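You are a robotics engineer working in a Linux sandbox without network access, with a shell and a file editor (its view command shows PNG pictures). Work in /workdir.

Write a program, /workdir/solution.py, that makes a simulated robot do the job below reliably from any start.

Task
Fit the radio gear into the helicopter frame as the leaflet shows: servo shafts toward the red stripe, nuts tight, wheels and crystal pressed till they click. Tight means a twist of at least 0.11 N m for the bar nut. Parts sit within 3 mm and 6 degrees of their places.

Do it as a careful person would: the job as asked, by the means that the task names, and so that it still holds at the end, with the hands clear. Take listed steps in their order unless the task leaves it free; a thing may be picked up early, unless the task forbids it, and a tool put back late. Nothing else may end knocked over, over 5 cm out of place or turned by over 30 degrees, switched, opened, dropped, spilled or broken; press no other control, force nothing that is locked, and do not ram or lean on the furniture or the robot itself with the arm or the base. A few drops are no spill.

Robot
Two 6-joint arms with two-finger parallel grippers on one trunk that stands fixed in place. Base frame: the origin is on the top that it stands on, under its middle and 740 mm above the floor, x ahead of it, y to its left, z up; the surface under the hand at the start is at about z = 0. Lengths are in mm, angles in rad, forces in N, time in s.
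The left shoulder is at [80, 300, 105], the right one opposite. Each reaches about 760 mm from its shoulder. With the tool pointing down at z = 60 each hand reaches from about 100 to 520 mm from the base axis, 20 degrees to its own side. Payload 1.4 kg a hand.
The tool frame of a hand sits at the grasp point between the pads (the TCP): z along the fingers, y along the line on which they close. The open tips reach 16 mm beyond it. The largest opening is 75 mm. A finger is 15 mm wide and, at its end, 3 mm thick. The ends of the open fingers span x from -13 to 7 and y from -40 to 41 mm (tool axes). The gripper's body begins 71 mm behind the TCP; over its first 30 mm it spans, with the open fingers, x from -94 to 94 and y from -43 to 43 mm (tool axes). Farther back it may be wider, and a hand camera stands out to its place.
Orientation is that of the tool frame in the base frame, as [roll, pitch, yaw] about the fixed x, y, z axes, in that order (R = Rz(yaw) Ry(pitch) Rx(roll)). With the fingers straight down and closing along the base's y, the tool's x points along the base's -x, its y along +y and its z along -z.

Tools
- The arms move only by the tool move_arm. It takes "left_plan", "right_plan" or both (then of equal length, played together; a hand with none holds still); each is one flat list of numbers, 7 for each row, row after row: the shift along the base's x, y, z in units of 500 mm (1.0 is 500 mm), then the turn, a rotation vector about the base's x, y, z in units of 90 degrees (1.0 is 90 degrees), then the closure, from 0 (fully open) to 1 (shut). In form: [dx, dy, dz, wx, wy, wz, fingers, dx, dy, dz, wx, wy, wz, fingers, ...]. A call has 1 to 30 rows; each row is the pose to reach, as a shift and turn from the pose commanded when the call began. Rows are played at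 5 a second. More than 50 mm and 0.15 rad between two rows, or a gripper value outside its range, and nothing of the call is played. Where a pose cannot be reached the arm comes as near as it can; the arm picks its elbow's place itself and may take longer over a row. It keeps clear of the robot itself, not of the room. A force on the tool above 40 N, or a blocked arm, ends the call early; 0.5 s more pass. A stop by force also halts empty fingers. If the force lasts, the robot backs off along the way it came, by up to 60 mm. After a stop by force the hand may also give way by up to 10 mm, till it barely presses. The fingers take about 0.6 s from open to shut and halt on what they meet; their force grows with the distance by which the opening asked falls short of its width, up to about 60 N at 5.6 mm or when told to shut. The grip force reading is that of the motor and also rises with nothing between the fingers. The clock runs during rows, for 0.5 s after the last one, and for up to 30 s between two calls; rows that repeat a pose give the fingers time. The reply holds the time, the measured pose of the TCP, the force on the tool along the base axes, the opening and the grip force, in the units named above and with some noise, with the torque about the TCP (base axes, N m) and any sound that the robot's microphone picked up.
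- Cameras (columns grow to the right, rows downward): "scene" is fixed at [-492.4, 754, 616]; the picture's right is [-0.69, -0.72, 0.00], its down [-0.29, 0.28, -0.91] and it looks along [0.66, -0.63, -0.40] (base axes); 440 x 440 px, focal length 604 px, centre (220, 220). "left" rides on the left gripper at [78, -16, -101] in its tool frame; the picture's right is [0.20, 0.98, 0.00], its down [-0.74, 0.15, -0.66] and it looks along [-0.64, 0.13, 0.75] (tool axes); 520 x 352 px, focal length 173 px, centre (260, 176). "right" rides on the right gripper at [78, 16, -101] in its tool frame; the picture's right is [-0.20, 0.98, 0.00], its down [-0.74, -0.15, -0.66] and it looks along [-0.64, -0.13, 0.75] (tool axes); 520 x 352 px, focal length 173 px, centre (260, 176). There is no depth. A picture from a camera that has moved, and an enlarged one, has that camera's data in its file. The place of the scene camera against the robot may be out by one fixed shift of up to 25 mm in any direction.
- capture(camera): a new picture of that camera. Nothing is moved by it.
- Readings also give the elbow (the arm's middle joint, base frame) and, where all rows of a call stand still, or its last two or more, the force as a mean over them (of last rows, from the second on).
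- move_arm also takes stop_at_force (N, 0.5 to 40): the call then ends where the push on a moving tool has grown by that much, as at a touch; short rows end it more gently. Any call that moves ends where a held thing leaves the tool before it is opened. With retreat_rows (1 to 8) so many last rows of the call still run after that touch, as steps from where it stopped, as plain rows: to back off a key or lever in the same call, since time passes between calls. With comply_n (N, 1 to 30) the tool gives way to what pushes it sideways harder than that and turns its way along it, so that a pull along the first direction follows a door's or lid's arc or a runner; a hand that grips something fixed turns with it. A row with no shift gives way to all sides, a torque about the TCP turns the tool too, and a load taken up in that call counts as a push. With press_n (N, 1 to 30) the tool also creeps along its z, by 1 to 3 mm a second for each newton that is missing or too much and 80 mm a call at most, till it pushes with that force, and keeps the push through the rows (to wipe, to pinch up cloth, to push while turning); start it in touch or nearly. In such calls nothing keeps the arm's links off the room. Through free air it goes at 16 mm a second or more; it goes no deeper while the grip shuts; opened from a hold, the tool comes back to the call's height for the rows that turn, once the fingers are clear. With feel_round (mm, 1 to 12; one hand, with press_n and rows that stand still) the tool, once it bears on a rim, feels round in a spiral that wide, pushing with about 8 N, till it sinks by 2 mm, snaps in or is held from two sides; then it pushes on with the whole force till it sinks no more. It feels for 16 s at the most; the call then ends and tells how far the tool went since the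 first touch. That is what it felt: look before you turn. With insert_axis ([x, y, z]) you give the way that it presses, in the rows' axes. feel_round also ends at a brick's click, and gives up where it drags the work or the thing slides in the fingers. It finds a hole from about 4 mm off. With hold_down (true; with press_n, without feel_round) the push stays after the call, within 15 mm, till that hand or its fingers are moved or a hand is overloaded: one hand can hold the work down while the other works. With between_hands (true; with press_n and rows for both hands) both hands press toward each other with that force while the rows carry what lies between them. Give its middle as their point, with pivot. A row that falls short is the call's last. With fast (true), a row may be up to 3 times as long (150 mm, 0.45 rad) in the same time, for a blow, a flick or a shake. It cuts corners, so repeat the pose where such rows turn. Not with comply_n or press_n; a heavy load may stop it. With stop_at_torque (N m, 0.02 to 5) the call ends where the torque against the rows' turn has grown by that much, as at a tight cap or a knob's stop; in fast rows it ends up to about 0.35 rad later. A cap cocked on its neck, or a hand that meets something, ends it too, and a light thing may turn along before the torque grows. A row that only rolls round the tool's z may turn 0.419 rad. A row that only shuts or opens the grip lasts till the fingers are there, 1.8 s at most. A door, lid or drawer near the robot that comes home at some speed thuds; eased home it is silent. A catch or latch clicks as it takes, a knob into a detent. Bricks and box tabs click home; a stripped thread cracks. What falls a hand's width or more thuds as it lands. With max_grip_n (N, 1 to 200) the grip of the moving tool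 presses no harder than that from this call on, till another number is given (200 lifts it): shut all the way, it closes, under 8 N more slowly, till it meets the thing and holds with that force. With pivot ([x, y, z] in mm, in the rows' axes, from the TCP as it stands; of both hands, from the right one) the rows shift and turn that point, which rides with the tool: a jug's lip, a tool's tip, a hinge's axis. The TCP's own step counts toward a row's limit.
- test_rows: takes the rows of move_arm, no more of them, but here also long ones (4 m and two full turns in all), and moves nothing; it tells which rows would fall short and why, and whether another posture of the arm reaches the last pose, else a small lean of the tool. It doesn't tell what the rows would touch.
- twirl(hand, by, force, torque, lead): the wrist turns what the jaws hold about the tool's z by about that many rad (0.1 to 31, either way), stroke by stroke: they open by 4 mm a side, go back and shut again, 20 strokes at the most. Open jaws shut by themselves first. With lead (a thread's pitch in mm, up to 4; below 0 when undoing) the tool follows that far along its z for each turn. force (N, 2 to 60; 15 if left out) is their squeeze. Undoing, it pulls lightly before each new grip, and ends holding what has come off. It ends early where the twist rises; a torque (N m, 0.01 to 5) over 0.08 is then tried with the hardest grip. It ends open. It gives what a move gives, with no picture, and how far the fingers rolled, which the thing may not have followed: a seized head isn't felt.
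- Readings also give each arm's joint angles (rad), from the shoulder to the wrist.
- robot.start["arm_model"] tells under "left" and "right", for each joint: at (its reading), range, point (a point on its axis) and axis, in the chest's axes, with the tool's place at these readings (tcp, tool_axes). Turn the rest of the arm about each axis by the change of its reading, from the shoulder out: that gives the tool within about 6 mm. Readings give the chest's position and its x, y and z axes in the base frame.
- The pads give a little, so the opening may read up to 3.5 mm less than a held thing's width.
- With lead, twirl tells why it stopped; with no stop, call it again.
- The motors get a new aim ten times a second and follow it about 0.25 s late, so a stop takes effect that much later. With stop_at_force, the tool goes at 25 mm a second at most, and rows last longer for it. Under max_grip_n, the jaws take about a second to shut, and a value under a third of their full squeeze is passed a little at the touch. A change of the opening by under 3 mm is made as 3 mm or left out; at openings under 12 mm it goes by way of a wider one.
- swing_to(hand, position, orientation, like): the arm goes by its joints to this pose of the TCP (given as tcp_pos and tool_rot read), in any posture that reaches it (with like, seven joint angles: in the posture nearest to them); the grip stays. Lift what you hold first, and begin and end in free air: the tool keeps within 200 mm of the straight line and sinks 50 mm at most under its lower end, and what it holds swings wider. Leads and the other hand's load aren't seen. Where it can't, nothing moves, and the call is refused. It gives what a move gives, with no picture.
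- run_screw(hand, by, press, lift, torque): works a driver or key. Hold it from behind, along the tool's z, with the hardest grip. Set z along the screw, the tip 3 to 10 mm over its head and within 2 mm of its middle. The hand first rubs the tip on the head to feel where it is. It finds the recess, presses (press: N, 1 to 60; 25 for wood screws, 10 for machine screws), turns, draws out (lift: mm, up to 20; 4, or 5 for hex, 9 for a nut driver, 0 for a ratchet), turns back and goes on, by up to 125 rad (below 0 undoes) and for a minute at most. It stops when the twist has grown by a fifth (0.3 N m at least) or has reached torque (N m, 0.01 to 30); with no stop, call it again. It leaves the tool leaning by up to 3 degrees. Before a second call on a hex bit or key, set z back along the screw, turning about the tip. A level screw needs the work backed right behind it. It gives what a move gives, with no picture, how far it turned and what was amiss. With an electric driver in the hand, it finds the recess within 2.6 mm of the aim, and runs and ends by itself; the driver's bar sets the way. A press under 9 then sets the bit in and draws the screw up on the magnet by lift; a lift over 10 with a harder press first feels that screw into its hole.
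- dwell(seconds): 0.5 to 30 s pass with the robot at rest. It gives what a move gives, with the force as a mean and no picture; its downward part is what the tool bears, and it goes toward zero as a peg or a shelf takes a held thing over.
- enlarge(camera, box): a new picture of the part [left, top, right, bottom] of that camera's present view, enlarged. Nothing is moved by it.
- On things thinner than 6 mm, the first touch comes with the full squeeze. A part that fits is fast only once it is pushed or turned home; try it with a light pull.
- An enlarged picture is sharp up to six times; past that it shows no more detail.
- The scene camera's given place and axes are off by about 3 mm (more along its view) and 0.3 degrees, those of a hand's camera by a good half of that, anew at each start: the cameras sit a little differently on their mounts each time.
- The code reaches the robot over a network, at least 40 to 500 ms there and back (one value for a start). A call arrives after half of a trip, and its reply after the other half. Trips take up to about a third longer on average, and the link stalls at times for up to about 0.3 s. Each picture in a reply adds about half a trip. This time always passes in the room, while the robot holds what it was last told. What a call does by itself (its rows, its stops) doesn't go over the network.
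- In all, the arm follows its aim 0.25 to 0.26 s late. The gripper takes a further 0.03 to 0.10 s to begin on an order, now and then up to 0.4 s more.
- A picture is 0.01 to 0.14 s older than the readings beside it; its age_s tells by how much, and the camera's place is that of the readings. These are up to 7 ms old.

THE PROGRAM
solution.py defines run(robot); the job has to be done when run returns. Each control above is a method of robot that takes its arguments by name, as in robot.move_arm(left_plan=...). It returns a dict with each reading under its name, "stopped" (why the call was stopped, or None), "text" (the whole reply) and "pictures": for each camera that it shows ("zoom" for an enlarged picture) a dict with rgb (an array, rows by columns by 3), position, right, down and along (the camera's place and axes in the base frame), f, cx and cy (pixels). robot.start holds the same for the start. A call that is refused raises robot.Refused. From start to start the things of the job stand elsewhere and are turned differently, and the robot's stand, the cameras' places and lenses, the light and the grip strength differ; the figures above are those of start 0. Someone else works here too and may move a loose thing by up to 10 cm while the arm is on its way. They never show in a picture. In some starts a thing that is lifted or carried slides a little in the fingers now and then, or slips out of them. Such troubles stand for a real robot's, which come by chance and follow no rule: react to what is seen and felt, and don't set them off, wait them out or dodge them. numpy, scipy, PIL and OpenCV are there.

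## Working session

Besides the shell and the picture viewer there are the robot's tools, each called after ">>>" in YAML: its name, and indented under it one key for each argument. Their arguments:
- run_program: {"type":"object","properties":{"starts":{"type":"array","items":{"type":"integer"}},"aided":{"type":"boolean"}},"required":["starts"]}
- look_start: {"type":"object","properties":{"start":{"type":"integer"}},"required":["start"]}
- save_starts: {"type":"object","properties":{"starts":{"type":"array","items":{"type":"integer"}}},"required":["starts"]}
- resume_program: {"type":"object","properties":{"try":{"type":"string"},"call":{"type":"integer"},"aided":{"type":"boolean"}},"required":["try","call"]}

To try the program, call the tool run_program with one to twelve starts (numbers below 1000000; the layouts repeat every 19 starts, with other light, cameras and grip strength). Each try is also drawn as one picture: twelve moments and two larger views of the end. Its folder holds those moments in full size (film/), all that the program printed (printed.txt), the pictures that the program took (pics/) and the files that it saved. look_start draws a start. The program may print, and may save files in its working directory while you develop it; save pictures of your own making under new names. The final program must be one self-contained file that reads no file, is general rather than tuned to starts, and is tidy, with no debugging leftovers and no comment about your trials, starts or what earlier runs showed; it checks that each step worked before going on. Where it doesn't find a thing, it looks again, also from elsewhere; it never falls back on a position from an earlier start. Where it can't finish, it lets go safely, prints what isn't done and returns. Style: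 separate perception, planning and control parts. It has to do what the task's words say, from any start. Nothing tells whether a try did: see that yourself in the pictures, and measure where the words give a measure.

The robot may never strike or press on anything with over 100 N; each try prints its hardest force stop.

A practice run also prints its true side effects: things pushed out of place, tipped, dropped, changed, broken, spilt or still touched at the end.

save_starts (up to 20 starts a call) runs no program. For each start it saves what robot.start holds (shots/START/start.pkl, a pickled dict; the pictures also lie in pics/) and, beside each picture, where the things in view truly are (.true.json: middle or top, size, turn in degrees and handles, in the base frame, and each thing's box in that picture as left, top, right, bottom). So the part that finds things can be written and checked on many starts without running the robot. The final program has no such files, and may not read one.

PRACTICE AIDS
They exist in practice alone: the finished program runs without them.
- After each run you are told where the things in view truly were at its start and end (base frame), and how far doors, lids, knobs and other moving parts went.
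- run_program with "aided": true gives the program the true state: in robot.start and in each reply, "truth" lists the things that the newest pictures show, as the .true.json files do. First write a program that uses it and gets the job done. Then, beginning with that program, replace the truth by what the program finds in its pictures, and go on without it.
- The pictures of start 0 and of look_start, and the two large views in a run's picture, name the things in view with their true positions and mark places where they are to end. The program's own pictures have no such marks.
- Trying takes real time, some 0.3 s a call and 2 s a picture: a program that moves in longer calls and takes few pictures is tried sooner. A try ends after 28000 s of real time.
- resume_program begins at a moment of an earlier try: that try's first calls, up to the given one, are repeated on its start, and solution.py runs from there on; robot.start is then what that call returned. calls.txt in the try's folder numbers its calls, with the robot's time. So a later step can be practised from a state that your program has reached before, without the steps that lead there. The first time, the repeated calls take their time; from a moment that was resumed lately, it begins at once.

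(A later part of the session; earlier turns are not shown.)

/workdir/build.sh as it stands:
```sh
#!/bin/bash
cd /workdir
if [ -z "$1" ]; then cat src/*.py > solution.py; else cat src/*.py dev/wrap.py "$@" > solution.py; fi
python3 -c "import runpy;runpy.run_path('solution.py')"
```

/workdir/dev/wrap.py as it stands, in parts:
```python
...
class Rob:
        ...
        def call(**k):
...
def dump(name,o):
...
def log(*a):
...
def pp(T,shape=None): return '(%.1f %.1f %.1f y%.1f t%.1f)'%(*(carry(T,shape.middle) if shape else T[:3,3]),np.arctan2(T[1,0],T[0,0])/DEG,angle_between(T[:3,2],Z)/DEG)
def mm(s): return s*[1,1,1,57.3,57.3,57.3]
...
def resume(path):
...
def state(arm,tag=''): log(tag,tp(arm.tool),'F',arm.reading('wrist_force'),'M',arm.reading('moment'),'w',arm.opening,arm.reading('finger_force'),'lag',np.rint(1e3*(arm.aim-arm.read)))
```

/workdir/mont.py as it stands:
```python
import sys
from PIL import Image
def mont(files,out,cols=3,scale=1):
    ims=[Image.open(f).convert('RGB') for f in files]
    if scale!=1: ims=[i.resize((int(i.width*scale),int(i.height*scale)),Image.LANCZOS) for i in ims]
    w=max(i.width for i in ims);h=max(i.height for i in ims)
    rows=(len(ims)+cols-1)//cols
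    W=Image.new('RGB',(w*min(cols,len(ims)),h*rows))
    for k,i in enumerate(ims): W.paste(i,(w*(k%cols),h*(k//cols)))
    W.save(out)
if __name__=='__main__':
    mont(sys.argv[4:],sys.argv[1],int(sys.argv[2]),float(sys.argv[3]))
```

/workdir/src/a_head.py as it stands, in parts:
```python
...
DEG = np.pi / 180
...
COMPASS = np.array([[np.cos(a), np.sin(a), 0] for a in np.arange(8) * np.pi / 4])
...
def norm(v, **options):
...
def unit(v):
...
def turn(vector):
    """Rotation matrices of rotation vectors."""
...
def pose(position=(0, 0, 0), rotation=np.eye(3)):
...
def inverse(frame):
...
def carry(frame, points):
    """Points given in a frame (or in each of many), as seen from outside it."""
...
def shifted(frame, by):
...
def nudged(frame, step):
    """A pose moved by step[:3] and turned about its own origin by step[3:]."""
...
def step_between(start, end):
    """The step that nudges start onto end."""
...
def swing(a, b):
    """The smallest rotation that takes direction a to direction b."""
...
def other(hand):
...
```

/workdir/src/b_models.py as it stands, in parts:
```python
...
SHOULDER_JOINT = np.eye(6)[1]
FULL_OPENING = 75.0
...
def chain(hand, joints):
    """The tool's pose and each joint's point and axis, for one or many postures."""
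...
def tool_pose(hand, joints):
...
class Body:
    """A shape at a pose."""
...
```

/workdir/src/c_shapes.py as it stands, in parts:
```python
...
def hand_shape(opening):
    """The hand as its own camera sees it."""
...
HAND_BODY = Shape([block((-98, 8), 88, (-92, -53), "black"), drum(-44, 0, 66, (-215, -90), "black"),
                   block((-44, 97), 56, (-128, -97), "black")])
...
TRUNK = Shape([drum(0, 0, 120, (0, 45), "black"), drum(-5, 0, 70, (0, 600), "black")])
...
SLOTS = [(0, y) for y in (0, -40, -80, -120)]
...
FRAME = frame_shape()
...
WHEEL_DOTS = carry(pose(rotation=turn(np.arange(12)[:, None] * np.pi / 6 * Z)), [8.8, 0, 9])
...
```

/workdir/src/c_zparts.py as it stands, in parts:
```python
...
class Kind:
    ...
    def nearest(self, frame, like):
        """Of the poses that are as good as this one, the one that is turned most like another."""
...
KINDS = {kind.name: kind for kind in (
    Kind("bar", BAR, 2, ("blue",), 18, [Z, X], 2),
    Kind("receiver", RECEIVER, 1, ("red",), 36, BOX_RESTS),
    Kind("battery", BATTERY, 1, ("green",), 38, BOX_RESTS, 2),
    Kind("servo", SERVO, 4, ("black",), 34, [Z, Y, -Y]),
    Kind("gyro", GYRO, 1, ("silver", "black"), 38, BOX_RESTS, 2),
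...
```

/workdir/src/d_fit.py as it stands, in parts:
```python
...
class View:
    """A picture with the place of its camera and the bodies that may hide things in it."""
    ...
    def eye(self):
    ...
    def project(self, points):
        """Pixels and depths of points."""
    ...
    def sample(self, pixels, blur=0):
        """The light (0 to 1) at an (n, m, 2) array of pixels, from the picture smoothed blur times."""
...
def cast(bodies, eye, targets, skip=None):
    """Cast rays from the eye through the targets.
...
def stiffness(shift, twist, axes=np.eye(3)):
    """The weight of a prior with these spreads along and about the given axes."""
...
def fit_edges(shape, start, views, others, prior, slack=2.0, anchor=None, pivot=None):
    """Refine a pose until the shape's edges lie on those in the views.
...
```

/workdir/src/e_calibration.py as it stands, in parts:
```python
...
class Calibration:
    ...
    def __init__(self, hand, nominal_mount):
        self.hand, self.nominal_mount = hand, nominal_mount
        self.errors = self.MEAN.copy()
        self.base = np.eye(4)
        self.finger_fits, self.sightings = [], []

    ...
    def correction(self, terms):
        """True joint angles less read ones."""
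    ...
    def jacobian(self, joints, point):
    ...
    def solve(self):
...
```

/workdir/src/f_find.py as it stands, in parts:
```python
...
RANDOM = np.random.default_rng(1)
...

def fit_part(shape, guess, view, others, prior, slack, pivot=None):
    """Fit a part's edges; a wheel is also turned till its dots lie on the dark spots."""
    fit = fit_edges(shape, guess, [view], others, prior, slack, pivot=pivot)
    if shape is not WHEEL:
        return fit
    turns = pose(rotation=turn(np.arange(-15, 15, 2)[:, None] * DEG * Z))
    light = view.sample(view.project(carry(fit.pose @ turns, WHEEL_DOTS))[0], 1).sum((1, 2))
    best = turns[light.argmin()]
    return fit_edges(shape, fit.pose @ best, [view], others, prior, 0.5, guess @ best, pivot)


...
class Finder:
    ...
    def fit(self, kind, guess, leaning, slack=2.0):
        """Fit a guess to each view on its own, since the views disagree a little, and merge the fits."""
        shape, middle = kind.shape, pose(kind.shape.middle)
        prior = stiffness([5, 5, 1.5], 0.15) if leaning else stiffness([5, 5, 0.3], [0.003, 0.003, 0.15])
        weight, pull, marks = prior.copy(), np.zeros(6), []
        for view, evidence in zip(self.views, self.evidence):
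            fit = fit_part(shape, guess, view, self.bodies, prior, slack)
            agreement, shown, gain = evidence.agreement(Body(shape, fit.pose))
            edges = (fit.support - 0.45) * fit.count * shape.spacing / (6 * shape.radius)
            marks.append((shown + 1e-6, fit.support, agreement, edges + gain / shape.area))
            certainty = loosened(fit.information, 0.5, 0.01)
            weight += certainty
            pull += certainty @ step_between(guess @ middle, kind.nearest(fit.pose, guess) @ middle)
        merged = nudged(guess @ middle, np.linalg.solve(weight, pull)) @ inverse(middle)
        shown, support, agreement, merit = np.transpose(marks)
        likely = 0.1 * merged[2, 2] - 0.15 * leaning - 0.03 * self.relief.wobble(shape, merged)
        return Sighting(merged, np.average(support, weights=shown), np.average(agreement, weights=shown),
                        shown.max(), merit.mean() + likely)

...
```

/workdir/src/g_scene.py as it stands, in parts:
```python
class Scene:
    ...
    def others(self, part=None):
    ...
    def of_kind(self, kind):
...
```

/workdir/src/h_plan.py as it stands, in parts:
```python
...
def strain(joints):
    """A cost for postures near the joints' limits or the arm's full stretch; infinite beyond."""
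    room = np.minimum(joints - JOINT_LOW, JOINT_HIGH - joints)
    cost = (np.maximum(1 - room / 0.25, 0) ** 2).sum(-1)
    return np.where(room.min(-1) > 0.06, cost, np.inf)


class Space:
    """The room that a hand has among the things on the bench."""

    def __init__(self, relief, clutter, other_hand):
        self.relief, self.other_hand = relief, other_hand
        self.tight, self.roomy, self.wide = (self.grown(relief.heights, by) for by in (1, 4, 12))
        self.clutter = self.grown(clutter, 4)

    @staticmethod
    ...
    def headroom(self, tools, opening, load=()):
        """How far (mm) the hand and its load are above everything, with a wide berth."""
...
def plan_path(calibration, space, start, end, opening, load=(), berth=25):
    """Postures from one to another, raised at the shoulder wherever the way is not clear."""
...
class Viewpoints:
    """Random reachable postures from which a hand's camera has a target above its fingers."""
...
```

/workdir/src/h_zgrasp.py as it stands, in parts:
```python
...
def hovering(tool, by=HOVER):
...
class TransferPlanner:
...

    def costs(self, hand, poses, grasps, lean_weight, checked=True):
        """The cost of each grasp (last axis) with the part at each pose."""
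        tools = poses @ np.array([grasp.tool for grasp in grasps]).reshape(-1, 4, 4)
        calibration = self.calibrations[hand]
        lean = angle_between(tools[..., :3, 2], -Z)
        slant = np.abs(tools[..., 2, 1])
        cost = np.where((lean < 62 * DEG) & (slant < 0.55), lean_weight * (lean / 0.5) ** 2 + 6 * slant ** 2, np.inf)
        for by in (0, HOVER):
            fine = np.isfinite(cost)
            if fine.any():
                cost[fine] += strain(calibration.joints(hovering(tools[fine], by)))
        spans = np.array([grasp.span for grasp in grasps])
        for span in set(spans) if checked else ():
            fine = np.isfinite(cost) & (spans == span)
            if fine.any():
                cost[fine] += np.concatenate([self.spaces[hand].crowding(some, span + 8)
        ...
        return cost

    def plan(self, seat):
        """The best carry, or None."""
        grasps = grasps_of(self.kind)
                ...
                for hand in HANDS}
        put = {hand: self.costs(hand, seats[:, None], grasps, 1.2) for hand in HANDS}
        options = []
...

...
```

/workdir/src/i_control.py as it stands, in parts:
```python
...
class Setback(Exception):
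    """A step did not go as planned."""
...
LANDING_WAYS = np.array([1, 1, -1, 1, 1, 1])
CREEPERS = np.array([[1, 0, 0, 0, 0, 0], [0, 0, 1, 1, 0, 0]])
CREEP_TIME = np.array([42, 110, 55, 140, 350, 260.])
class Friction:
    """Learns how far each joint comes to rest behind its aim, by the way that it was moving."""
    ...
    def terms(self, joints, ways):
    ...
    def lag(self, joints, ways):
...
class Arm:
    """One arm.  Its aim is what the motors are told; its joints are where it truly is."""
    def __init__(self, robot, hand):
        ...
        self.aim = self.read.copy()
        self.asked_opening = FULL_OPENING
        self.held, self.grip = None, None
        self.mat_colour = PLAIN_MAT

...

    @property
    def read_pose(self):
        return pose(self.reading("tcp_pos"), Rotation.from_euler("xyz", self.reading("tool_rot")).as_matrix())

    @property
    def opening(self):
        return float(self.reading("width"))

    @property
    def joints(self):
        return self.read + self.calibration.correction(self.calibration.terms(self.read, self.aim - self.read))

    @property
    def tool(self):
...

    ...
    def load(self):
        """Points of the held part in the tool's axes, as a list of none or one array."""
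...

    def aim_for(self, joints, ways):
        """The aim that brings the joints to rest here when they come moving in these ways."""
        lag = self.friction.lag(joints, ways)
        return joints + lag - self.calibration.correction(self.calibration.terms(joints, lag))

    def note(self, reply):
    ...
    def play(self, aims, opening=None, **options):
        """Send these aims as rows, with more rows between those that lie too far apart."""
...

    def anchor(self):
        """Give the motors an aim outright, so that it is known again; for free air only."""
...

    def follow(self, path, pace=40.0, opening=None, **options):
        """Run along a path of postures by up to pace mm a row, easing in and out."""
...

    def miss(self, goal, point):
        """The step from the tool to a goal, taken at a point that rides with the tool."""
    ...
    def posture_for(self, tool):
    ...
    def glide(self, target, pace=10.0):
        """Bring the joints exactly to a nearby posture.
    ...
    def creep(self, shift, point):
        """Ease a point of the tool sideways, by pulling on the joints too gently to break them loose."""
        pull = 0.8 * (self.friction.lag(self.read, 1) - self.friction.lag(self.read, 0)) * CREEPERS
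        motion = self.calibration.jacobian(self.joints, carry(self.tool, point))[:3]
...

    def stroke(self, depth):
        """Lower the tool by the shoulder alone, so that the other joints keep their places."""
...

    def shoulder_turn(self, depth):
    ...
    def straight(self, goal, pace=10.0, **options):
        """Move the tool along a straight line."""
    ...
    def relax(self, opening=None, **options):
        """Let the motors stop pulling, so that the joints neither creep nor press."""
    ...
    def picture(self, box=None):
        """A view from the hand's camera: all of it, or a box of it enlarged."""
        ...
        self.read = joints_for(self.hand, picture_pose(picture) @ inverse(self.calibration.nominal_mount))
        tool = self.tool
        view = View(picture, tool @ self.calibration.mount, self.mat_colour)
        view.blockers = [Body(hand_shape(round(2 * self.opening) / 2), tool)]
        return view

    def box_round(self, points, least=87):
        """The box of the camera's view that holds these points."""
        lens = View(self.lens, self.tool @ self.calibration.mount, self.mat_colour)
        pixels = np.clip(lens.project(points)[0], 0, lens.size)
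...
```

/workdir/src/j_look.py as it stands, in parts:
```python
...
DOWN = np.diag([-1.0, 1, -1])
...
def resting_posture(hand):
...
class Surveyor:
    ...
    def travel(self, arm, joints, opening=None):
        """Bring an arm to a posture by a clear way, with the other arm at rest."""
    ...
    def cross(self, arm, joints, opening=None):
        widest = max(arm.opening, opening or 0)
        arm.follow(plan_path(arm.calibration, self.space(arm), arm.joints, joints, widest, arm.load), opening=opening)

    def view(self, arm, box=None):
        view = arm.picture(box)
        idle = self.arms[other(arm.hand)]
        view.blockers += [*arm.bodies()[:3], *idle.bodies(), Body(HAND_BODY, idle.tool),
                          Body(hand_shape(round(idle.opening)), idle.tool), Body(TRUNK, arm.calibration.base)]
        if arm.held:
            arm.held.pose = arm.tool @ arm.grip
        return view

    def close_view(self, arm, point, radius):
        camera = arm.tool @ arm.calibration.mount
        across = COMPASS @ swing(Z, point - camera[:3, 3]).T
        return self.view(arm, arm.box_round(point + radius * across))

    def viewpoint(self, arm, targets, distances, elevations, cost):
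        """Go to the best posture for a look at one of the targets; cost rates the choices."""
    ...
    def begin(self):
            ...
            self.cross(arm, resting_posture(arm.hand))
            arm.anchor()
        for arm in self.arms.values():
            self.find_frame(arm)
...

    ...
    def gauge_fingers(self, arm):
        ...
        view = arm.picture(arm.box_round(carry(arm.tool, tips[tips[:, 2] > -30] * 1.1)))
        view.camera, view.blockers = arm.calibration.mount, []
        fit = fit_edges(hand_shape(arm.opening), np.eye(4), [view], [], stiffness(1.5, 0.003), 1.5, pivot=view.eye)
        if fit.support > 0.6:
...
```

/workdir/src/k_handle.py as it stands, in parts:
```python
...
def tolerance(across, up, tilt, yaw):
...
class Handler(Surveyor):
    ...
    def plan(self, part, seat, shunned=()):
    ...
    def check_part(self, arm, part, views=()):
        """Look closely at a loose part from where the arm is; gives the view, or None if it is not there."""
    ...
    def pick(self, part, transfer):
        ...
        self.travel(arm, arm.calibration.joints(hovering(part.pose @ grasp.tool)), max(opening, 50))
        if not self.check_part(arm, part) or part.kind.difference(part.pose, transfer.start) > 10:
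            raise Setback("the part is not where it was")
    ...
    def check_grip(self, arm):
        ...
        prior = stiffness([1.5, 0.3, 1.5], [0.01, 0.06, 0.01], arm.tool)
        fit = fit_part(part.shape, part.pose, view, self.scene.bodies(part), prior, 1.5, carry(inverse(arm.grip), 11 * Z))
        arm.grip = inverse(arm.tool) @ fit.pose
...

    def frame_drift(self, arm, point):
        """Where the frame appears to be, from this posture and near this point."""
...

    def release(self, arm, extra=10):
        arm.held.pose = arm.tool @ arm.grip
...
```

```bash
cd /workdir; d=$(ls -d runs/* | tail -1); echo $d; cut -c1-160 $d/log.txt | tr -s ' '
```

```text
runs/017_start0
[98 188s c1] plan servo ('right', True, np.float64(0.92), [0.0, 0.0, 30.5], 20, '(-74 -208 53 h33 l22)', '(-4 0 69 h-0 l22)', '(0.0 0.0 28.5 y0.0 t0.0)')
[101 196s c1] locate servo 1 (-71.0 -205.1 33.6 y33.0 t0.0) sup 0.79 agr 0.80 sh 1.00 m 0.92 True
[103 202s c1] glide r [ 6 34 99 -131 19 8] err [ 0.4 -9.4 3.5 1.1 1.6 2.5] [-0.7 -0.5 1.4]
[104 205s c1] glide r [ 0 9 -4 -1 -2 -3] err [-2.4 3.2 3.4 -2.2 -4. -1.8] [-0.5 -0.5 -1.7]
[105 208s c1] glide r [ 2 -3 -3 2 4 2] err [-0.2 2.5 0.5 -0.3 -0.9 0.3] [-0.2 -0. -0.8]
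[108 212s c1] grip servo w 19.1 [-0.06 -0.04 -0.96 -0.47 0.74 0.29] 0.81 99
[108 212s c1] (-74 -209 82 h33 l22) F [-0.5 0.3 -3.3] M [ 0.02 -0.02 0.01] w 19.1 28.8 lag [ 3. -24. -22. 11. 2. 1.]
[109 216s c1] arr (-6 -0 108 h0 l23) F [-2.2 -4. -1.8] M [ 0.03 -0.02 0.05] w 19.1 28.9 lag [ 6. 33. -42. 26. 17. 15.]
[110 217s c1] anch (-6 0 109 h0 l23) F [1.9 2.8 1.3] M [ 0.01 0.02 -0.02] w 19.1 28.8 lag [ 2. -2. 2. -5. 0. -3.]
[111 217s c1] grip servo w 19.1 [-0.41 0.07 0.26 -0.56 -0.49 0.09] 0.75 83
[112 217s c1] align 18.33 [ 0.09 1.55 0.07 1.66 -1.06 -0.28] drift [-0.69 -0.07 -0.49 0. 0.14 -0.1 ]
[113 222s c1] glide r [ 1 -23 98 -76 -2 7] err [ 3. 9. -11.1 8.8 -3.3 1.7] [-1.5 1.3 -1.4]
[115 223s c1] grip servo w 19.1 [ 0.3 -0.15 -0.28 0.83 0.21 -0.11] 0.68 93
[116 223s c1] align 2.48 [ 1.62 -1.33 0.01 0.73 -0.54 0.13] drift [-1.36 -0.09 -0.43 0.01 0.04 -0.03]
[117 229s c1] glide r [ -5 -32 52 -41 -2 -7] err [ 2.8 9.8 -2. 2.1 -0.3 1.9] [-1.2 0.8 -4. ]
[119 230s c1] grip servo w 19.1 [-1.37 -0.18 1.66 -0.31 -0.6 -0.12] 0.73 78
[120 230s c1] align -1.6 [-1.86 -1.37 -0.01 -0.35 0.77 -0.29] drift [-0.99 -0.27 -0.8 -0.02 0.09 -0.03]
[121 236s c1] glide r [ -2 -1 -21 25 -6 5] err [ 2.4 -3.7 4.2 -6.8 1.5 1.3] [-0.2 1.3 0.7]
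[123 237s c1] grip servo w 19.1 [-0.07 0.05 -0.11 0.03 -0.27 -0.18] 0.71 84
[124 237s c2] align 4.1 [-0.49 -0.94 0.03 0.03 0.39 -0.22] drift [-0.83 -0.41 -0.37 -0.04 0.04 -0.06]
[128 252s c2] grip servo w 19.1 [ 0.18 0.07 -0.05 -0.32 0.39 0.12] 0.72 80
[129 252s c2] align 3.52 [ 0.1 -0.37 0.03 -0.2 -0.06 -0.18] drift [-0.26 -0.89 -0.62 -0.02 0.09 -0.14]
[133 262s c2] grip servo w 19.1 [ 0.06 0.03 -0.13 -0.03 -0.04 -0.03] 0.72 80
[134 262s c2] align 3.8 [-0.16 0.02 0.03 -0.23 -0.04 -0.2 ] drift [-0.6 -0.55 -0.58 -0.05 0.09 -0.13]
[135 265s c2] (-8 1 91 h0 l22) F [-1.2 -0.6 3. ] M [-0.02 0.06 0. ] w 19.1 29.0 lag [-3. 37. -8. 2. 1. -1.]
[135 265s c2] miss [ 1.59 -0.81 0.92 -0.14 -0.1 -0.44]
[136 268s c2] (-7 -0 90 h-0 l23) F [2.1 2.3 7.6] M [-0.12 0.23 -0.02] w 19.1 28.6 lag [ -0. 5. 41. -43. 4. 3.]
[136 268s c2] miss [ 0.22 -0.17 1.12 -0.66 0.35 -0.23]
[137 271s c2] (-6 -1 90 h-0 l23) F [ 0.5 1.7 11.1] M [-0.22 0.25 0.01] w 19.1 29.3 lag [ 1. 21. 49. -53. 5. 4.]
[137 271s c2] miss [-0.47 -0.24 0.97 -1.32 0.87 -0.27]
[138 271s c2] grip servo w 19.1 [-0.27 -0.09 0.13 0.19 0. -0.21] 0.72 77
[141 276s c2] locate servo 1 (-1.1 1.7 71.5 y8.4 t1.3) sup 0.28 agr 0.43 sh 1.00 m -0.30 False
[142 276s c2] drift [-0.01 -0.51 -0.5 0.01 0.1 -0.11] 0.86 573
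[142 276s c2] plan servo ('right', True, np.float64(0.39), [0.0, 0.0, 30.5], 20, '(54 -268 53 h27 l15)', '(-3 -40 70 h-0 l15)', '(0.0 -40.0 28.5 y0.0 t0.0)')
[144 282s c3] locate servo 1 (57.2 -265.8 33.3 y26.9 t0.0) sup 0.77 agr 0.73 sh 1.00 m 0.85 True
[146 288s c3] glide r [ 6 34 99 -122 6 12] err [ 0.9 -5.3 7. -4.6 4.2 3.6] [-0.6 -0.4 0.1]
[149 292s c3] grip servo w 19.4 [ 0.39 0.14 0.04 -1.28 0.87 0.15] 0.77 104
[149 292s c3] (54 -267 87 h27 l15) F [ 0.7 -0.5 -1.4] M [-0.01 -0.06 -0.03] w 19.4 28.3 lag [ 0. -34. -15. 9. 0. -1.]
[150 296s c3] arr (-8 -37 112 h0 l16) F [-2.8 -3.2 -2.1] M [0.04 0. 0.02] w 19.4 28.1 lag [ -1. 23. -28. 15. 16. 9.]
[151 297s c3] anch (-7 -38 112 h0 l16) F [-1.6 -1.3 -1. ] M [ 0.01 -0.01 -0.01] w 19.4 28.3 lag [ 0. -6. -5. 1. -0. -2.]
[152 297s c3] grip servo w 19.4 [-0.6 0. 0.44 -0.46 -0.8 0.16] 0.78 84
[153 297s c3] align 18.49 [ 2.68 -0.01 0.05 1.82 -1.28 -0.29] drift [-0.74 -0.33 -0.51 -0.05 0.09 -0.02]
[154 302s c3] glide r [ -7 -22 96 -79 -5 -1] err [ 1.3 -1.4 -2.4 3. -1.5 -0.1] [-0.8 0.4 1.2]
[156 304s c3] grip servo w 19.4 [-0.8 -0.22 0.95 0.32 -0.62 -0.15] 0.72 84
[157 304s c3] align 4.28 [-1.08 -0.46 0.03 0.29 0.75 -0.12] drift [-0.86 -0.35 -0.8 0.08 0.17 0.04]
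[161 320s c3] grip servo w 19.1 [ 0.16 0.01 -0.08 0.07 0.27 0.11] 0.73 79
[162 320s c3] align 3.79 [-0.28 0.11 0.02 0.34 0.39 -0.02] drift [-0.61 -0.66 -0.8 0.01 0.18 -0.03]
[166 330s c3] grip servo w 19.1 [ 0.11 0.05 -0.22 0.01 0. -0.11] 0.72 79
[167 330s c3] align 3.95 [ 0.12 0.23 0.02 0.34 0.34 -0.19] drift [-0.58 -0.36 -0.75 -0.05 0.14 -0.03]
[171 337s c3] grip servo w 19.1 [-0.32 -0.19 0.36 0.4 -0.31 -0.06] 0.79 82
[172 337s c3] align 6.14 [-1.89 -0.98 0.04 0.59 0.82 -0.1 ] drift [-0.2 -0.74 -0.51 -0. 0.14 -0.07]
[173 342s c3] glide r [ -7 -3 12 -3 -18 -2] err [ 0.5 9.7 -4.2 5.1 3.1 0.6] [-0.1 -0.5 -3.1]
[175 343s c3] grip servo w 19.1 [ 0.15 0.1 -0.17 -0.24 0.17 0.21] 0.76 78
[176 343s c3] align 0.82 [-0.75 0.66 0. -0.04 -0.24 0.23] drift [-0.29 -0.8 -1.01 -0.01 0.16 -0.03]
[180 368s c3] grip servo w 19.1 [ 0.13 0.02 -0.12 -0.02 0.09 0.01] 0.74 77
[181 368s c4] align 2.15 [-1.07 0.16 0.01 -0.17 -0.31 0.2 ] drift [-0.7 -0.36 -0.51 -0.08 0.14 -0.06]
[185 390s c4] grip servo w 19.1 [-0.09 -0.08 0.13 0.12 -0.06 0.01] 0.77 79
[186 390s c4] align 2.75 [-1.39 0.02 0.01 -0.06 -0.26 0.22] drift [-0.54 -0.71 -0.73 -0.06 0.12 -0.06]
[190 415s c4] grip servo w 19.1 [-0.32 -0.05 0.39 0.19 -0.11 -0.22] 0.76 78
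[191 415s c4] align 2.18 [-1.36 0.59 0.01 0.29 -0.13 0.06] drift [-0.64 -0.6 -0.47 -0.03 0.18 -0.03]
[195 444s c4] grip servo w 19.1 [-0.06 -0.03 0.1 0.13 -0. -0.06] 0.75 79
[196 444s c4] align 2.94 [-1.46 0.48 0.02 0.38 -0.17 0.03] drift [-0.04 -0.98 -0.64 -0.02 0.1 -0.11]
[197 449s c4] glide r [ 2 -17 25 -17 -2 2] err [ 1.4 4.9 11.8 5.1 1.3 0.4] [-2.9 -2.5 -5.2]
[199 451s c4] grip servo w 19.1 [-0.22 -0.08 0.22 0.19 -0.2 -0.14] 0.77 77
[200 451s c4] align -2.02 [ 1.53 3.79 -0.01 0.7 -0.16 0.08] drift [-0.02 -1.09 -0.47 -0.04 0.14 -0.08]
[201 456s c4] glide r [ 0 -10 -6 -9 -6 0] err [-0.6 -6.5 -2.5 1.6 3.2 2.4] [ 0.7 -0.3 3.5]
[203 457s c4] grip servo w 19.1 [ 0.11 0.05 -0.17 -0.12 -0.03 0.16] 0.75 81
[204 457s c4] align 7.5 [-1.6 1.31 0.05 -0.09 -0.15 0.42] drift [-0.13 -0.84 -0.38 -0.14 -0.06 -0.09]
[205 462s c4] glide r [ 6 6 3 -2 3 -2] err [ 0.5 4.4 -1.6 3.1 -2. 0.5] [-0.7 0. -1.5]
[206 463s c4] Traceback (most recent call last):
 File "solution.py", line 2086, in run
 try: main(ROB)
 ~~~~^^^^^
 File "solution.py", line 2116, in run
 goal=S.align(arm,entry,tolerance(0.2,1.2,1,0.5));pt=arm.grip[:3,3]
 File "solution.py", line 2019, in align
 raise Setback("the part could not be lined up")
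<run_path>.Setback: the part could not be lined up

[206 463s c4] end
```

```bash
cd /workdir; d=runs/017_start0/d; python3 mont.py pics/a.png 2 0.85 $d/0133.png $d/0134.png $d/0138.png $d/0141.png; python3 -c "
import cv2;print(cv2.imread('$d/0133.png').shape)"
```

```text
(352, 520, 3)
```

View /workdir/pics/a.png

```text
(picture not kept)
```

```bash
cd /workdir; cat > dev/m4.py <<'E'
@harness
def run(robot):
    A=Arm(robot,'right');B=Arm(robot,'left');out=[]
    for arm in (A,B):
        raised = nudged(arm.tool, np.array([-50, 0, 80, 0, -25 * DEG, 0]));arm.follow(np.linspace(arm.joints, arm.calibration.joints(raised), 5))
    B.follow(np.linspace(B.joints,resting_posture('left'),9))
    pt=np.array([0,0,25.])
    def rec(tag,want=None):
        A.picture();r=robot.dwell(seconds=1);out.append((mode,tag,robot.t,A.aim.copy(),A.read.copy(),mm(A.miss(goal,pt)),want,r.get('right_mean force',r['right_wrist_force'])))
    for mode in ('comply','anchor','plain'):
        goal=pose([430,-12,160.],turn(-30*DEG*Y)@DOWN);q0=A.posture_for(goal)
        A.follow(np.linspace(A.joints,q0-[.3,.3,-.2,0,0,0],9));A.follow(np.linspace(A.joints,q0-.05*SHOULDER_JOINT,9));A.anchor()
        A.relax={'comply':lambda:A.play([A.aim_for(A.joints,0)],comply_n=30),'plain':lambda:A.play([A.aim_for(A.joints,0)]),'anchor':A.anchor}[mode]
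        for k in range(6):
            A.glide(q0);A.picture();A.relax();rec('glide')
            w=np.r_[RANDOM.uniform(-.7,.7,2),0];A.creep(w,pt);rec('creep',w)
            e=A.calibration.tool(A.joints+A.shoulder_turn(9));w=carry(e,pt)-carry(A.tool,pt);A.stroke(9);rec('stroke',w)
    pickle.dump(out,open('rep.pkl','wb'))
E
./build.sh dev/m4.py; cat > dev/x6.py <<'E'
import pickle,glob,numpy as np,sys
np.set_printoptions(precision=1,suppress=True,linewidth=200)
for f in sorted(glob.glob('/workdir/runs/%s_*/rep.pkl'%sys.argv[1])):
    L=pickle.load(open(f,'rb'));print(f,L[0][4].round(2).tolist())
    for g,c,s in zip(L[::3],L[1::3],L[2::3]):
        print(g[0][0],-g[5][:3],'F',np.array(g[7]),'| cr',c[6][:2],(g[5]-c[5])[:3],'| st err',(c[5]-s[5])[:3]-s[6])
E
```

```text
(no output)
```

>>> run_program:
  starts: [19,38]

```text
start 19: the program ran to its end; ended at 434 s after 250 calls; force stops 0; side effects: none; picture: runs/018_start19/film.png
truly, at the start (base frame, mm): servo middle [410.0, -132.0, 34.0], turned -90.0 degrees; servo middle [437.0, -197.0, 34.0], turned -63.0 degrees; servo middle [309.0, -137.0, 34.0], turned -57.0 degrees; servo middle [320.0, -192.0, 34.0], turned -90.0 degrees; clamp bar middle [255.0, 63.0, 20.0], turned -90.0 degrees; clamp bar middle [163.0, 70.0, 20.0], turned 92.0 degrees; flight battery middle [235.0, 282.0, 27.0], turned -23.0 degrees; silver gyro middle [410.0, 278.0, 29.0], turned -90.0 degrees; red receiver middle [301.0, 262.0, 23.0], turned 167.0 degrees; bar nut middle [255.0, -57.0, 18.0], turned -90.0 degrees; bar nut middle [201.0, -104.0, 18.0], turned 119.0 degrees; servo wheel middle [250.0, -112.0, 17.0], turned -90.0 degrees; servo wheel middle [250.0, -167.0, 17.0], turned -90.0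 degrees; servo wheel middle [148.0, -126.0, 5.0], turned 153.0 degrees; servo wheel middle [105.0, -38.0, 5.0], turned 30.0 degrees; receiver crystal middle [376.0, 237.0, 15.0], turned -108.0 degrees
truly, at the end (base frame, mm): servo middle [410.0, -132.0, 34.0], turned -90.0 degrees; servo middle [437.0, -197.0, 34.0], turned -63.0 degrees; clamp bar middle [163.0, 70.0, 20.0], turned 92.0 degrees; flight battery middle [235.0, 282.0, 27.0], turned -23.0 degrees; silver gyro middle [410.0, 278.0, 29.0], turned -90.0 degrees; red receiver middle [301.0, 262.0, 23.0], turned 167.0 degrees; bar nut middle [201.0, -104.0, 18.0], turned 119.0 degrees; servo wheel middle [250.0, -112.0, 17.0], turned -90.0 degrees; servo wheel middle [250.0, -167.0, 17.0], turned -90.0 degrees; servo wheel middle [148.0, -126.0, 5.0], turned 153.0 degrees; servo wheel middle [105.0, -38.0, 5.0], turned 30.0 degrees; receiver crystal middle [376.0, 237.0, 15.0], turned -108.0 degrees; helicopter frame middle [380.0, 68.0, 45.0], turned -90.0 degrees; radio leaflet middle [580.0, 65.0, 133.0], turned -92.0 degrees; radio board middle [310.0, 68.0, 9.0], turned -90.0 degrees; red tape gun middle [274.0, 459.0, 29.0], turned 2.0 degrees

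start 38: the program ran to its end; ended at 458 s after 250 calls; force stops 0; side effects: none; picture: runs/018_start38/film.png
truly, at the start (base frame, mm): servo middle [410.0, -132.0, 34.0], turned -90.0 degrees; servo middle [437.0, -197.0, 34.0], turned -63.0 degrees; servo middle [309.0, -137.0, 34.0], turned -57.0 degrees; servo middle [320.0, -192.0, 34.0], turned -90.0 degrees; clamp bar middle [255.0, 63.0, 20.0], turned -90.0 degrees; clamp bar middle [163.0, 70.0, 20.0], turned 92.0 degrees; flight battery middle [235.0, 282.0, 27.0], turned -23.0 degrees; silver gyro middle [410.0, 278.0, 29.0], turned -90.0 degrees; red receiver middle [301.0, 262.0, 23.0], turned 167.0 degrees; bar nut middle [255.0, -57.0, 18.0], turned -90.0 degrees; bar nut middle [201.0, -104.0, 18.0], turned 119.0 degrees; servo wheel middle [250.0, -112.0, 17.0], turned -90.0 degrees; servo wheel middle [250.0, -167.0, 17.0], turned -90.0 degrees; servo wheel middle [148.0, -126.0, 5.0], turned 153.0 degrees; servo wheel middle [105.0, -38.0, 5.0], turned 30.0 degrees; receiver crystal middle [376.0, 237.0, 15.0], turned -108.0 degrees
truly, at the end (base frame, mm): servo middle [410.0, -132.0, 34.0], turned -90.0 degrees; servo middle [437.0, -197.0, 34.0], turned -63.0 degrees; servo middle [309.0, -137.0, 34.0], turned -57.0 degrees; servo middle [320.0, -192.0, 34.0], turned -90.0 degrees; clamp bar middle [255.0, 63.0, 20.0], turned -90.0 degrees; flight battery middle [235.0, 282.0, 27.0], turned -23.0 degrees; silver gyro middle [410.0, 278.0, 29.0], turned -90.0 degrees; red receiver middle [301.0, 262.0, 23.0], turned 167.0 degrees; bar nut middle [255.0, -57.0, 18.0], turned -90.0 degrees; servo wheel middle [105.0, -38.0, 5.0], turned 30.0 degrees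; receiver crystal middle [376.0, 237.0, 15.0], turned -108.0 degrees; helicopter frame middle [380.0, 68.0, 45.0], turned -90.0 degrees; radio leaflet middle [580.0, 65.0, 133.0], turned -92.0 degrees; radio board middle [310.0, 68.0, 9.0], turned -90.0 degrees; red tape gun middle [274.0, 459.0, 29.0], turned 2.0 degrees; orange t-shirt middle [257.0, -376.0, 37.0], its own corners (two of the hem, then the upper outer ends) [[277.0, -431.0, 3.0], [240.0, -377.0, 1.0], [275.0, -284.0, 1.0], [307.0, -355.0, 1.0]], the middle of its top edge [274.0, -337.0, 53.0], 17% lying open
```

```bash
cd /workdir; python3 dev/x6.py 018 | tr -s ' '
```

```text
/workdir/runs/018_start19/rep.pkl [0.73, 0.56, 0.97, 1.19, 0.34, 0.66]
c [-0.1 0.7 1.2] F [-0.2 -0.2 -0.3] | cr [0. 0.6] [ 0.4 -0.2 0.5] | st err [-0.4 0.2 1. ]
c [ 0.8 0.8 -0.2] F [0.9 0.8 0.5] | cr [-0.5 0.6] [-0.2 0.7 0.5] | st err [ 0.2 -0.4 0.8]
c [ 0.2 0.6 -0.5] F [0.8 0.8 0.7] | cr [-0.3 -0.1] [ 0. -0.8 -0.5] | st err [ 0. -0.1 0.7]
c [ 0.9 -0.1 1.5] F [-0.1 -0.1 -0.3] | cr [ 0.5 -0.1] [ 0.9 -0.4 1. ] | st err [-0.1 0. 0.8]
c [-0. 0.4 0.3] F [-0.1 -0.2 -0.3] | cr [ 0.1 -0.7] [ 0.7 -0.6 0.6] | st err [-0.2 -0.4 -0.2]
c [ 0. -0. -0.7] F [1.4 1. 0.9] | cr [0.4 0.1] [0.5 0.3 0.7] | st err [-0.2 -0.2 -0.1]
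a [ 0.5 -0.4 0. ] F [1.1 1.1 1.1] | cr [-0.2 0.4] [-0.3 0.9 0.5] | st err [ 0.3 -0.2 -2.6]
a [-0. -0.3 -0.1] F [1. 0.8 0.7] | cr [-0.3 -0.1] [-0.1 -0.4 -0.4] | st err [ 0.4 -0.5 -0. ]
a [ 0.1 -0.1 0.5] F [0.8 0.8 0.8] | cr [-0.5 -0.1] [-0.2 -0.6 -0.4] | st err [-0.3 -0.1 -0.3]
a [0.3 0.1 0.3] F [0.8 0.7 0.4] | cr [-0.4 -0.3] [-0.2 -0.3 -0.2] | st err [ 0. -0.5 -0.3]
a [ 0.4 -0.1 0.4] F [1.1 1.1 1.1] | cr [ 0.4 -0.3] [ 0.6 -0.9 0.4] | st err [-0.3 -0.2 1.9]
a [ 0.3 -0.9 0.9] F [1.2 0.9 1. ] | cr [-0. 0.7] [0.1 0.6 0.6] | st err [ 0.2 -0.5 1.4]
p [ 0. 0.1 -0.6] F [0.9 0.7 0.3] | cr [0.6 0.3] [ 1.2 -0.3 1.2] | st err [-0.2 -0. 0.4]
p [0.2 0.6 0.2] F [1.3 1.2 0.9] | cr [ 0.1 -0.3] [ 0.2 -0.7 -0.2] | st err [-0.3 0.1 0.9]
p [-0.1 -0.8 0.2] F [1.3 1.4 1.1] | cr [-0.5 0.7] [-0.4 0.7 0.2] | st err [ 0.3 -0.5 -4.2]
p [0.8 1. 0.9] F [1.4 1.5 1. ] | cr [ 0. -0.5] [-0.4 -0.6 -0.6] | st err [ 0.1 -0.6 0.2]
p [-0.4 0.6 -1.1] F [1.1 1.2 0.7] | cr [0.2 0.4] [-0.1 0.6 0.5] | st err [ 0.2 -0.4 -0.7]
p [-0.8 0.6 -0.6] F [0.6 1. 0.6] | cr [0.2 0.6] [2.5 2.7 6.2] | st err [ 0. 0.1 -3.5]
/workdir/runs/018_start38/rep.pkl [0.73, 0.56, 0.97, 1.18, 0.34, 0.66]
c [1.3 0.7 2. ] F [ 0.2 0.2 -0.1] | cr [0. 0.6] [1. 1.1 2.7] | st err [-0.3 0.4 -1.9]
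c [1. 0.6 0.1] F [0.1 0.1 0.1] | cr [-0.5 0.6] [-0. 0.4 0.5] | st err [ 0.3 -0.5 -2. ]
c [ 1.2 -1. -1.7] F [ 0.2 -0.1 0.1] | cr [-0.3 -0.1] [-0.2 -0.6 -0.7] | st err [-0.4 0.3 -2.1]
c [ 1.9 -0.7 -1.3] F [-0.6 -0.4 -0.7] | cr [ 0.5 -0.1] [ 1. -0.1 1.2] | st err [-0.7 1. -2.5]
c [1.5 0.1 3.8] F [-0.2 0.2 -0. ] | cr [ 0.1 -0.7] [ 0.6 -0.4 0.6] | st err [-0.8 1.1 -2.3]
c [1.8 0.9 1.3] F [0.3 0.4 0.2] | cr [0.4 0.1] [1.4 0.8 2.4] | st err [ 0.1 -0. -2.1]
a [ 0.7 -1.3 -0.8] F [0.8 0.6 0.5] | cr [-0.2 0.4] [-0.4 1. 0.5] | st err [-0.4 -0. 0. ]
a [ 0.8 -0.4 -1.3] F [ 0.1 0. -0.1] | cr [-0.3 -0.1] [-1. -0. -1.] | st err [-0.2 -0. -0.2]
a [ 1.2 -0.1 -0.9] F [0.1 0.1 0.2] | cr [-0.5 -0.1] [-0.2 -0.5 -0.4] | st err [-0.9 0.9 0.8]
a [ 1.2 -0.8 0.7] F [-0.1 -0. -0.1] | cr [-0.4 -0.3] [-0.7 -0.3 -1.2] | st err [ 0.1 -0.7 -1.2]
a [ 0.2 -0. -0.5] F [ 0.4 0.1 -0.1] | cr [ 0.4 -0.3] [ 1.1 -0.6 0.5] | st err [-0.3 0.1 -0.7]
a [-0.1 0.4 -0.2] F [1.1 0.8 0.8] | cr [-0. 0.7] [0.6 0.4 1.3] | st err [-0.6 0.7 0.4]
p [ 2.1 -0.6 2.8] F [0.6 0.6 0.5] | cr [0.6 0.3] [1. 0.1 1.3] | st err [-0.8 0.9 -3.7]
p [ 1.4 -0.3 -2. ] F [0.8 1. 0.6] | cr [ 0.1 -0.3] [ 0.3 -1.2 -0.8] | st err [-0.4 0. -2.3]
p [ 1.6 -0.8 -1.6] F [-0.1 -0.1 -0.3] | cr [-0.5 0.7] [ 1.1 -0.5 0.3] | st err [-0.4 0.6 -4.9]
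p [ 2.9 -1.9 0. ] F [-1.1 -0.8 -0.8] | cr [ 0. -0.5] [ 0.9 -0.7 0.6] | st err [ 1.8 1.5 -1.2]
p [3. 0. 1.4] F [-2.5 -2.2 -2.1] | cr [0.2 0.4] [ 5.9 4.4 13.2] | st err [ 2.1 1.8 -2.1]
p [-1.6 -3. -3.4] F [-1.9 -2.1 -2. ] | cr [0.2 0.6] [2.8 3.8 8. ] | st err [ 1.2 1.5 -1.1]
```

```bash
cd /workdir; cat > dev/ed.py <<'E'
def ed(f,*pairs):
    p='/workdir/'+(f if '/' in f else 'src/'+f+'.py');s=open(p).read()
    for pr in pairs:
        if len(pr)==2:
            assert s.count(pr[0])==1,(f,s.count(pr[0]),pr[0]);s=s.replace(*pr)
        else:
            a=s.index(pr[0]);b=s.index(pr[1],a+1) if pr[1] else len(s);s=s[:a]+pr[2]+s[b:]
    open(p,'w').write(s)
E
cd dev; python3 - <<'E'
from ed import ed
ed('e_calibration',("        self.base = np.eye(4)\n","        self.base = np.eye(4)\n"))
ed('i_control',
("        self.asked_opening = FULL_OPENING\n","        self.local_error = np.zeros(6)\n        self.asked_opening = FULL_OPENING\n"),
("        return self.read + self.calibration.correction(self.calibration.terms(self.read, self.aim - self.read))\n","        return self.read + self.correction(self.read, self.aim - self.read)\n"),
("        return joints + lag - self.calibration.correction(self.calibration.terms(joints, lag))\n","        return joints + lag - self.correction(joints, lag)\n"),
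("    def aim_for(",'''    def correction(self, joints, lag):
        return self.calibration.correction(self.calibration.terms(joints, lag)) + self.local_error

    def aim_for('''),
("    def anchor(","    def follow",'''    def anchor(self, pull=0.0):
        """Aim the motors outright at where the joints are, since errors add up from call to call."""
        self.aim = self.aim_for(self.joints, pull)
        tool = tool_pose(self.hand, self.aim)
        self.note(self.robot.swing_to(hand=self.hand, position=tool[:3, 3].tolist(),
                                      orientation=Rotation.from_matrix(tool[:3, :3]).as_euler("xyz").tolist()))

'''),
("        pull = 0.8 * (self","    def stroke",'''        band = self.friction.lag(self.read, 1) - self.friction.lag(self.read, 0)
        motion = self.calibration.jacobian(self.joints, carry(self.tool, point))[:3]
        times = np.linalg.solve(motion @ np.vstack([CREEP_PULLS * band / CREEP_TIME, SHOULDER_JOINT]).T, shift)[:2]
        longest = max(np.abs(times).max(), 2.0)
        self.anchor(times / longest @ CREEP_PULLS)
        self.note(self.robot.dwell(seconds=min(longest, 20) - 1))
        self.anchor()

'''),
("CREEPERS = np.array","CREEP_PULLS = 0.8 * np.array"),
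('''        tool = self.tool
        view = View(picture, tool @ self.calibration.mount, self.mat_colour)
        view.blockers = [Body(hand_shape(round(2 * self.opening) / 2), tool)]
        return view
''','''        return View(picture, self.camera, self.mat_colour)
'''),
("View(self.lens, self.tool @ self.calibration.mount, self.mat_colour)","View(self.lens, self.camera, self.mat_colour)"),
("    @property\n    def load(",'''    @property
    def camera(self):
        return self.tool @ self.calibration.mount

    @property
    def fingers(self):
        return Body(hand_shape(round(2 * self.opening) / 2), self.tool)

    @property
    def load('''))
ed('j_look',
("        widest = max(","    def close_view",'''        widest = max(arm.opening, opening or 0)
        arm.local_error[:] = 0
        arm.follow(plan_path(arm.calibration, self.space(arm), arm.joints, joints, widest, arm.load), opening=opening)

    def view(self, arm, box=None):
        return self.placed(arm.picture(box), arm)

    def placed(self, view, arm):
        """An arm's view, with its camera and the robot's bodies put where they are now believed to be."""
        idle = self.arms[other(arm.hand)]
        view.camera = arm.camera
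        view.blockers = [arm.fingers, *arm.bodies()[:3], *idle.bodies(), Body(HAND_BODY, idle.tool), idle.fingers,
                         Body(TRUNK, arm.calibration.base)]
        if arm.held:
            arm.held.pose = arm.tool @ arm.grip
        return view

'''),
('''        camera = arm.tool @ arm.calibration.mount
        across = COMPASS @ swing(Z, point - camera[:3, 3]).T''','''        across = COMPASS @ swing(Z, point - arm.camera[:3, 3]).T'''),
("        camera = arm.tool @ arm.calibration.mount\n","        camera = arm.camera\n"),
("        view.camera, view.blockers = arm.calibration.mount, []\n","        view.camera = arm.calibration.mount\n"))
ed('f_find',
("def fit_part(shape, guess, view,","def fit_part(shape, guess, views,"),
("fit_edges(shape, guess, [view], others","fit_edges(shape, guess, views, others"),
("    light = view.sample(view.project(carry(fit.pose @ turns, WHEEL_DOTS))[0], 1).sum((1, 2))","    light = sum(view.sample(view.project(carry(fit.pose @ turns, WHEEL_DOTS))[0], 1).sum((1, 2)) for view in views)"),
("fit.pose @ best, [view],","fit.pose @ best, views,"),
("fit_part(shape, guess, view, self","fit_part(shape, guess, [view], self"))
ed('h_plan',
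("    cost = (np.maximum(1 - room / 0.25, 0) ** 2).sum(-1)\n","    cost = (np.maximum(1 - room / 0.25, 0) ** 2).sum(-1)\n"),
("class Space:",'''def arm_balls(calibration, joints):
    """Centres and radii of balls that cover an arm and its hand."""
    tool, points, _ = chain(calibration.hand, joints)
    forearm = np.linspace(points[2], points[3], 4)
    hand = carry(tool, [[-44, 0, -160], [-44, 0, -75], [80, 0, -110], [0, 0, -15]])
    return carry(calibration.base, np.vstack([forearm, hand])), np.array([65, 60, 60, 55, 55, 75, 40, 45])


def room_between(balls, others):
    return (norm(balls[0][:, None] - others[0]) - balls[1][:, None] - others[1]).min()


class Space:'''))
ed('h_zgrasp',("                cost[fine] += strain(calibration.joints(hovering(tools[fine], by)))\n",
'''                joints = calibration.joints(hovering(tools[fine], by))
                cost[fine] += strain(joints) + finesse * np.fmax((1.35 - joints[:, 2]) / 0.4, 0) ** 2
'''),
("lean_weight, checked=True)","finesse, checked=True)"),("lean_weight * (lean","(0.1 + 0.4 * finesse) * (lean"),("grasps, 1.2)","grasps, 1.0)"))
ed('k_handle',
("fit_part(part.shape, part.pose, view,","fit_part(part.shape, part.pose, [view],"),
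("    def frame_drift","    def release",'''    def post_watcher(self, arm, point):
        """Bring the other arm's camera to where it sees a point across the line of sight of the arm's own."""
        watcher, balls = self.arms[other(arm.hand)], arm_balls(arm.calibration, arm.joints)
        space = self.space(watcher)
        choices = Viewpoints(watcher.calibration, point, (170, 320), (25, 60), 3000)
        sight = choices.eyes - point
        cost = (3 * (unit(sight) @ unit(arm.camera[:3, 3] - point)) ** 2 + norm(sight) / 200 + strain(choices.joints)
                + 6 * (unit(sight)[:, 2] - 0.62) ** 2 + np.abs(choices.joints - watcher.joints).max(1) / 6)
        bodies = [*self.scene.bodies(arm.held), Body(HAND_BODY, arm.tool), *arm.bodies()]
        for k in np.argsort(cost)[:150]:
            free = (cast(bodies, choices.eyes[k], point + 12 * COMPASS + 6 * Z)[0] > 0.95).mean() > 0.8
            if free and space.headroom(choices.tools[k], watcher.opening) > 25:
                path = plan_path(watcher.calibration, space, watcher.joints, choices.joints[k], watcher.opening)
                if all(room_between(arm_balls(watcher.calibration, joints), balls) > 25 for joints in path[::-2]):
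                    watcher.follow(path, opening=FULL_OPENING)
                    watcher.anchor()
                    return
        raise Setback("there is no place to watch from")

    def gauged_view(self, arm, point, radius):
        """A close view in which the frame tells just where the arm is."""
        view = self.close_view(arm, point, radius)
        fit = fit_edges(FRAME, np.eye(4), [view], self.scene.bodies()[1:], stiffness(1.0, 0.003), 1.5, pivot=point)
        log('    gauge',arm.hand[0],mm(step_between(pose(point),fit.pose@pose(point))),fit.support,fit.count)
        if fit.support > 0.65 and fit.count > 60:
            arm.local_error += arm.posture_for(inverse(fit.pose) @ arm.tool) - arm.joints
        return view

    def sight(self, part, doubt=1.5):
        """Measure a part's pose on or over the frame with both cameras."""
        radius = max(55, part.shape.radius + 8)
        views = {arm: self.gauged_view(arm, part.pose[:3, 3], radius) for arm in self.arms.values()}
        views = [self.placed(view, arm) for arm, view in views.items()]
        fit = fit_part(part.shape, part.pose, views, self.scene.bodies(part), stiffness(doubt, doubt / 30), doubt)
        log('    sight',mm(step_between(part.pose,fit.pose)),pp(fit.pose),fit.support,fit.count);dump('sight_'+part.kind.name,(views,self.scene.bodies(part),part.kind,fit))
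        part.pose = part.kind.nearest(fit.pose, part.pose)
        return fit

    def align(self, arm, entry, allowed, gap=4.0):
        """Bring the held part over a pose, so that a stroke of the shoulder takes it there."""
        for _ in range(12):
            self.sight(arm.held)
            arm.grip = inverse(arm.tool) @ arm.held.pose
            goal, point = entry @ inverse(arm.grip), arm.grip[:3, 3]
            height = -arm.miss(goal, point)[2]
            there = arm.calibration.tool(arm.joints + arm.shoulder_turn(height))
            miss = step_between(there @ pose(point), goal @ pose(point))
            log('align',height,mm(miss))
            fine = np.abs(miss) < allowed
            if fine.all() and height < 2 * gap:
                return goal
            if fine[2:].all() and norm(miss[:2]) < 1.5 and 0.8 < height < 2 * gap:
                arm.creep(miss[:3], point)
            else:
                arm.glide(arm.posture_for(goal) - arm.shoulder_turn(gap))
                arm.anchor()
        raise Setback("the part could not be lined up")

'''),
("        if not self.check_part(arm, part) or","        arm.anchor()\n        if not self.check_part(arm, part) or"))
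E
cat > m3.py <<'E'
@harness
def run(robot):
    S=resume('/workdir/runs/014_start0/d/0096_state.pkl')
    for a in S.arms.values(): a.friction=Friction(a.hand);a.local_error=np.zeros(6)
    for part,(x,y),off in zip(S.scene.of_kind(KINDS['servo']),SLOTS,(0,0,1.5)):
        seat=pose((x,y,28.5));tr=S.plan(part,seat);arm=S.pick(part,tr)
        entry=shifted(seat,23.5*Z+off*Y)
        S.travel(arm,arm.calibration.joints(shifted(entry,22*Z)@inverse(arm.grip)));arm.anchor();part.pose=arm.tool@arm.grip
        S.post_watcher(arm,entry[:3,3])
        goal=S.align(arm,entry,tolerance(0.25 if not off else .6,1.2,1,0.5));pt=arm.grip[:3,3]
        arm.stroke(-arm.miss(goal,pt)[2]+5);state(arm);S.sight(part)
        if off:
            arm.play([arm.aim]*3,press_n=8,feel_round=3,insert_axis=[0,0,-1]);state(arm);S.sight(part);return
        for k in range(2):
            arm.straight(shifted(goal,-(14+10*k)*Z),3,comply_n=30);state(arm);S.sight(part)
        S.release(arm);part.seat=seat;S.sight(part)
        dump('state',S)
E
cd ..;./build.sh dev/m3.py; cat > lg <<'E'
#!/bin/bash
d=${1:-$(ls -d /workdir/runs/* | tail -1)}; [ -d "$d" ] || d=/workdir/runs/$1; cut -c1-200 $d/log.txt | tr -s ' ' | sed 's/ c[0-9]*\]/]/; s/np.float64//g'
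E
chmod +x lg
```

```text
(no output)
```

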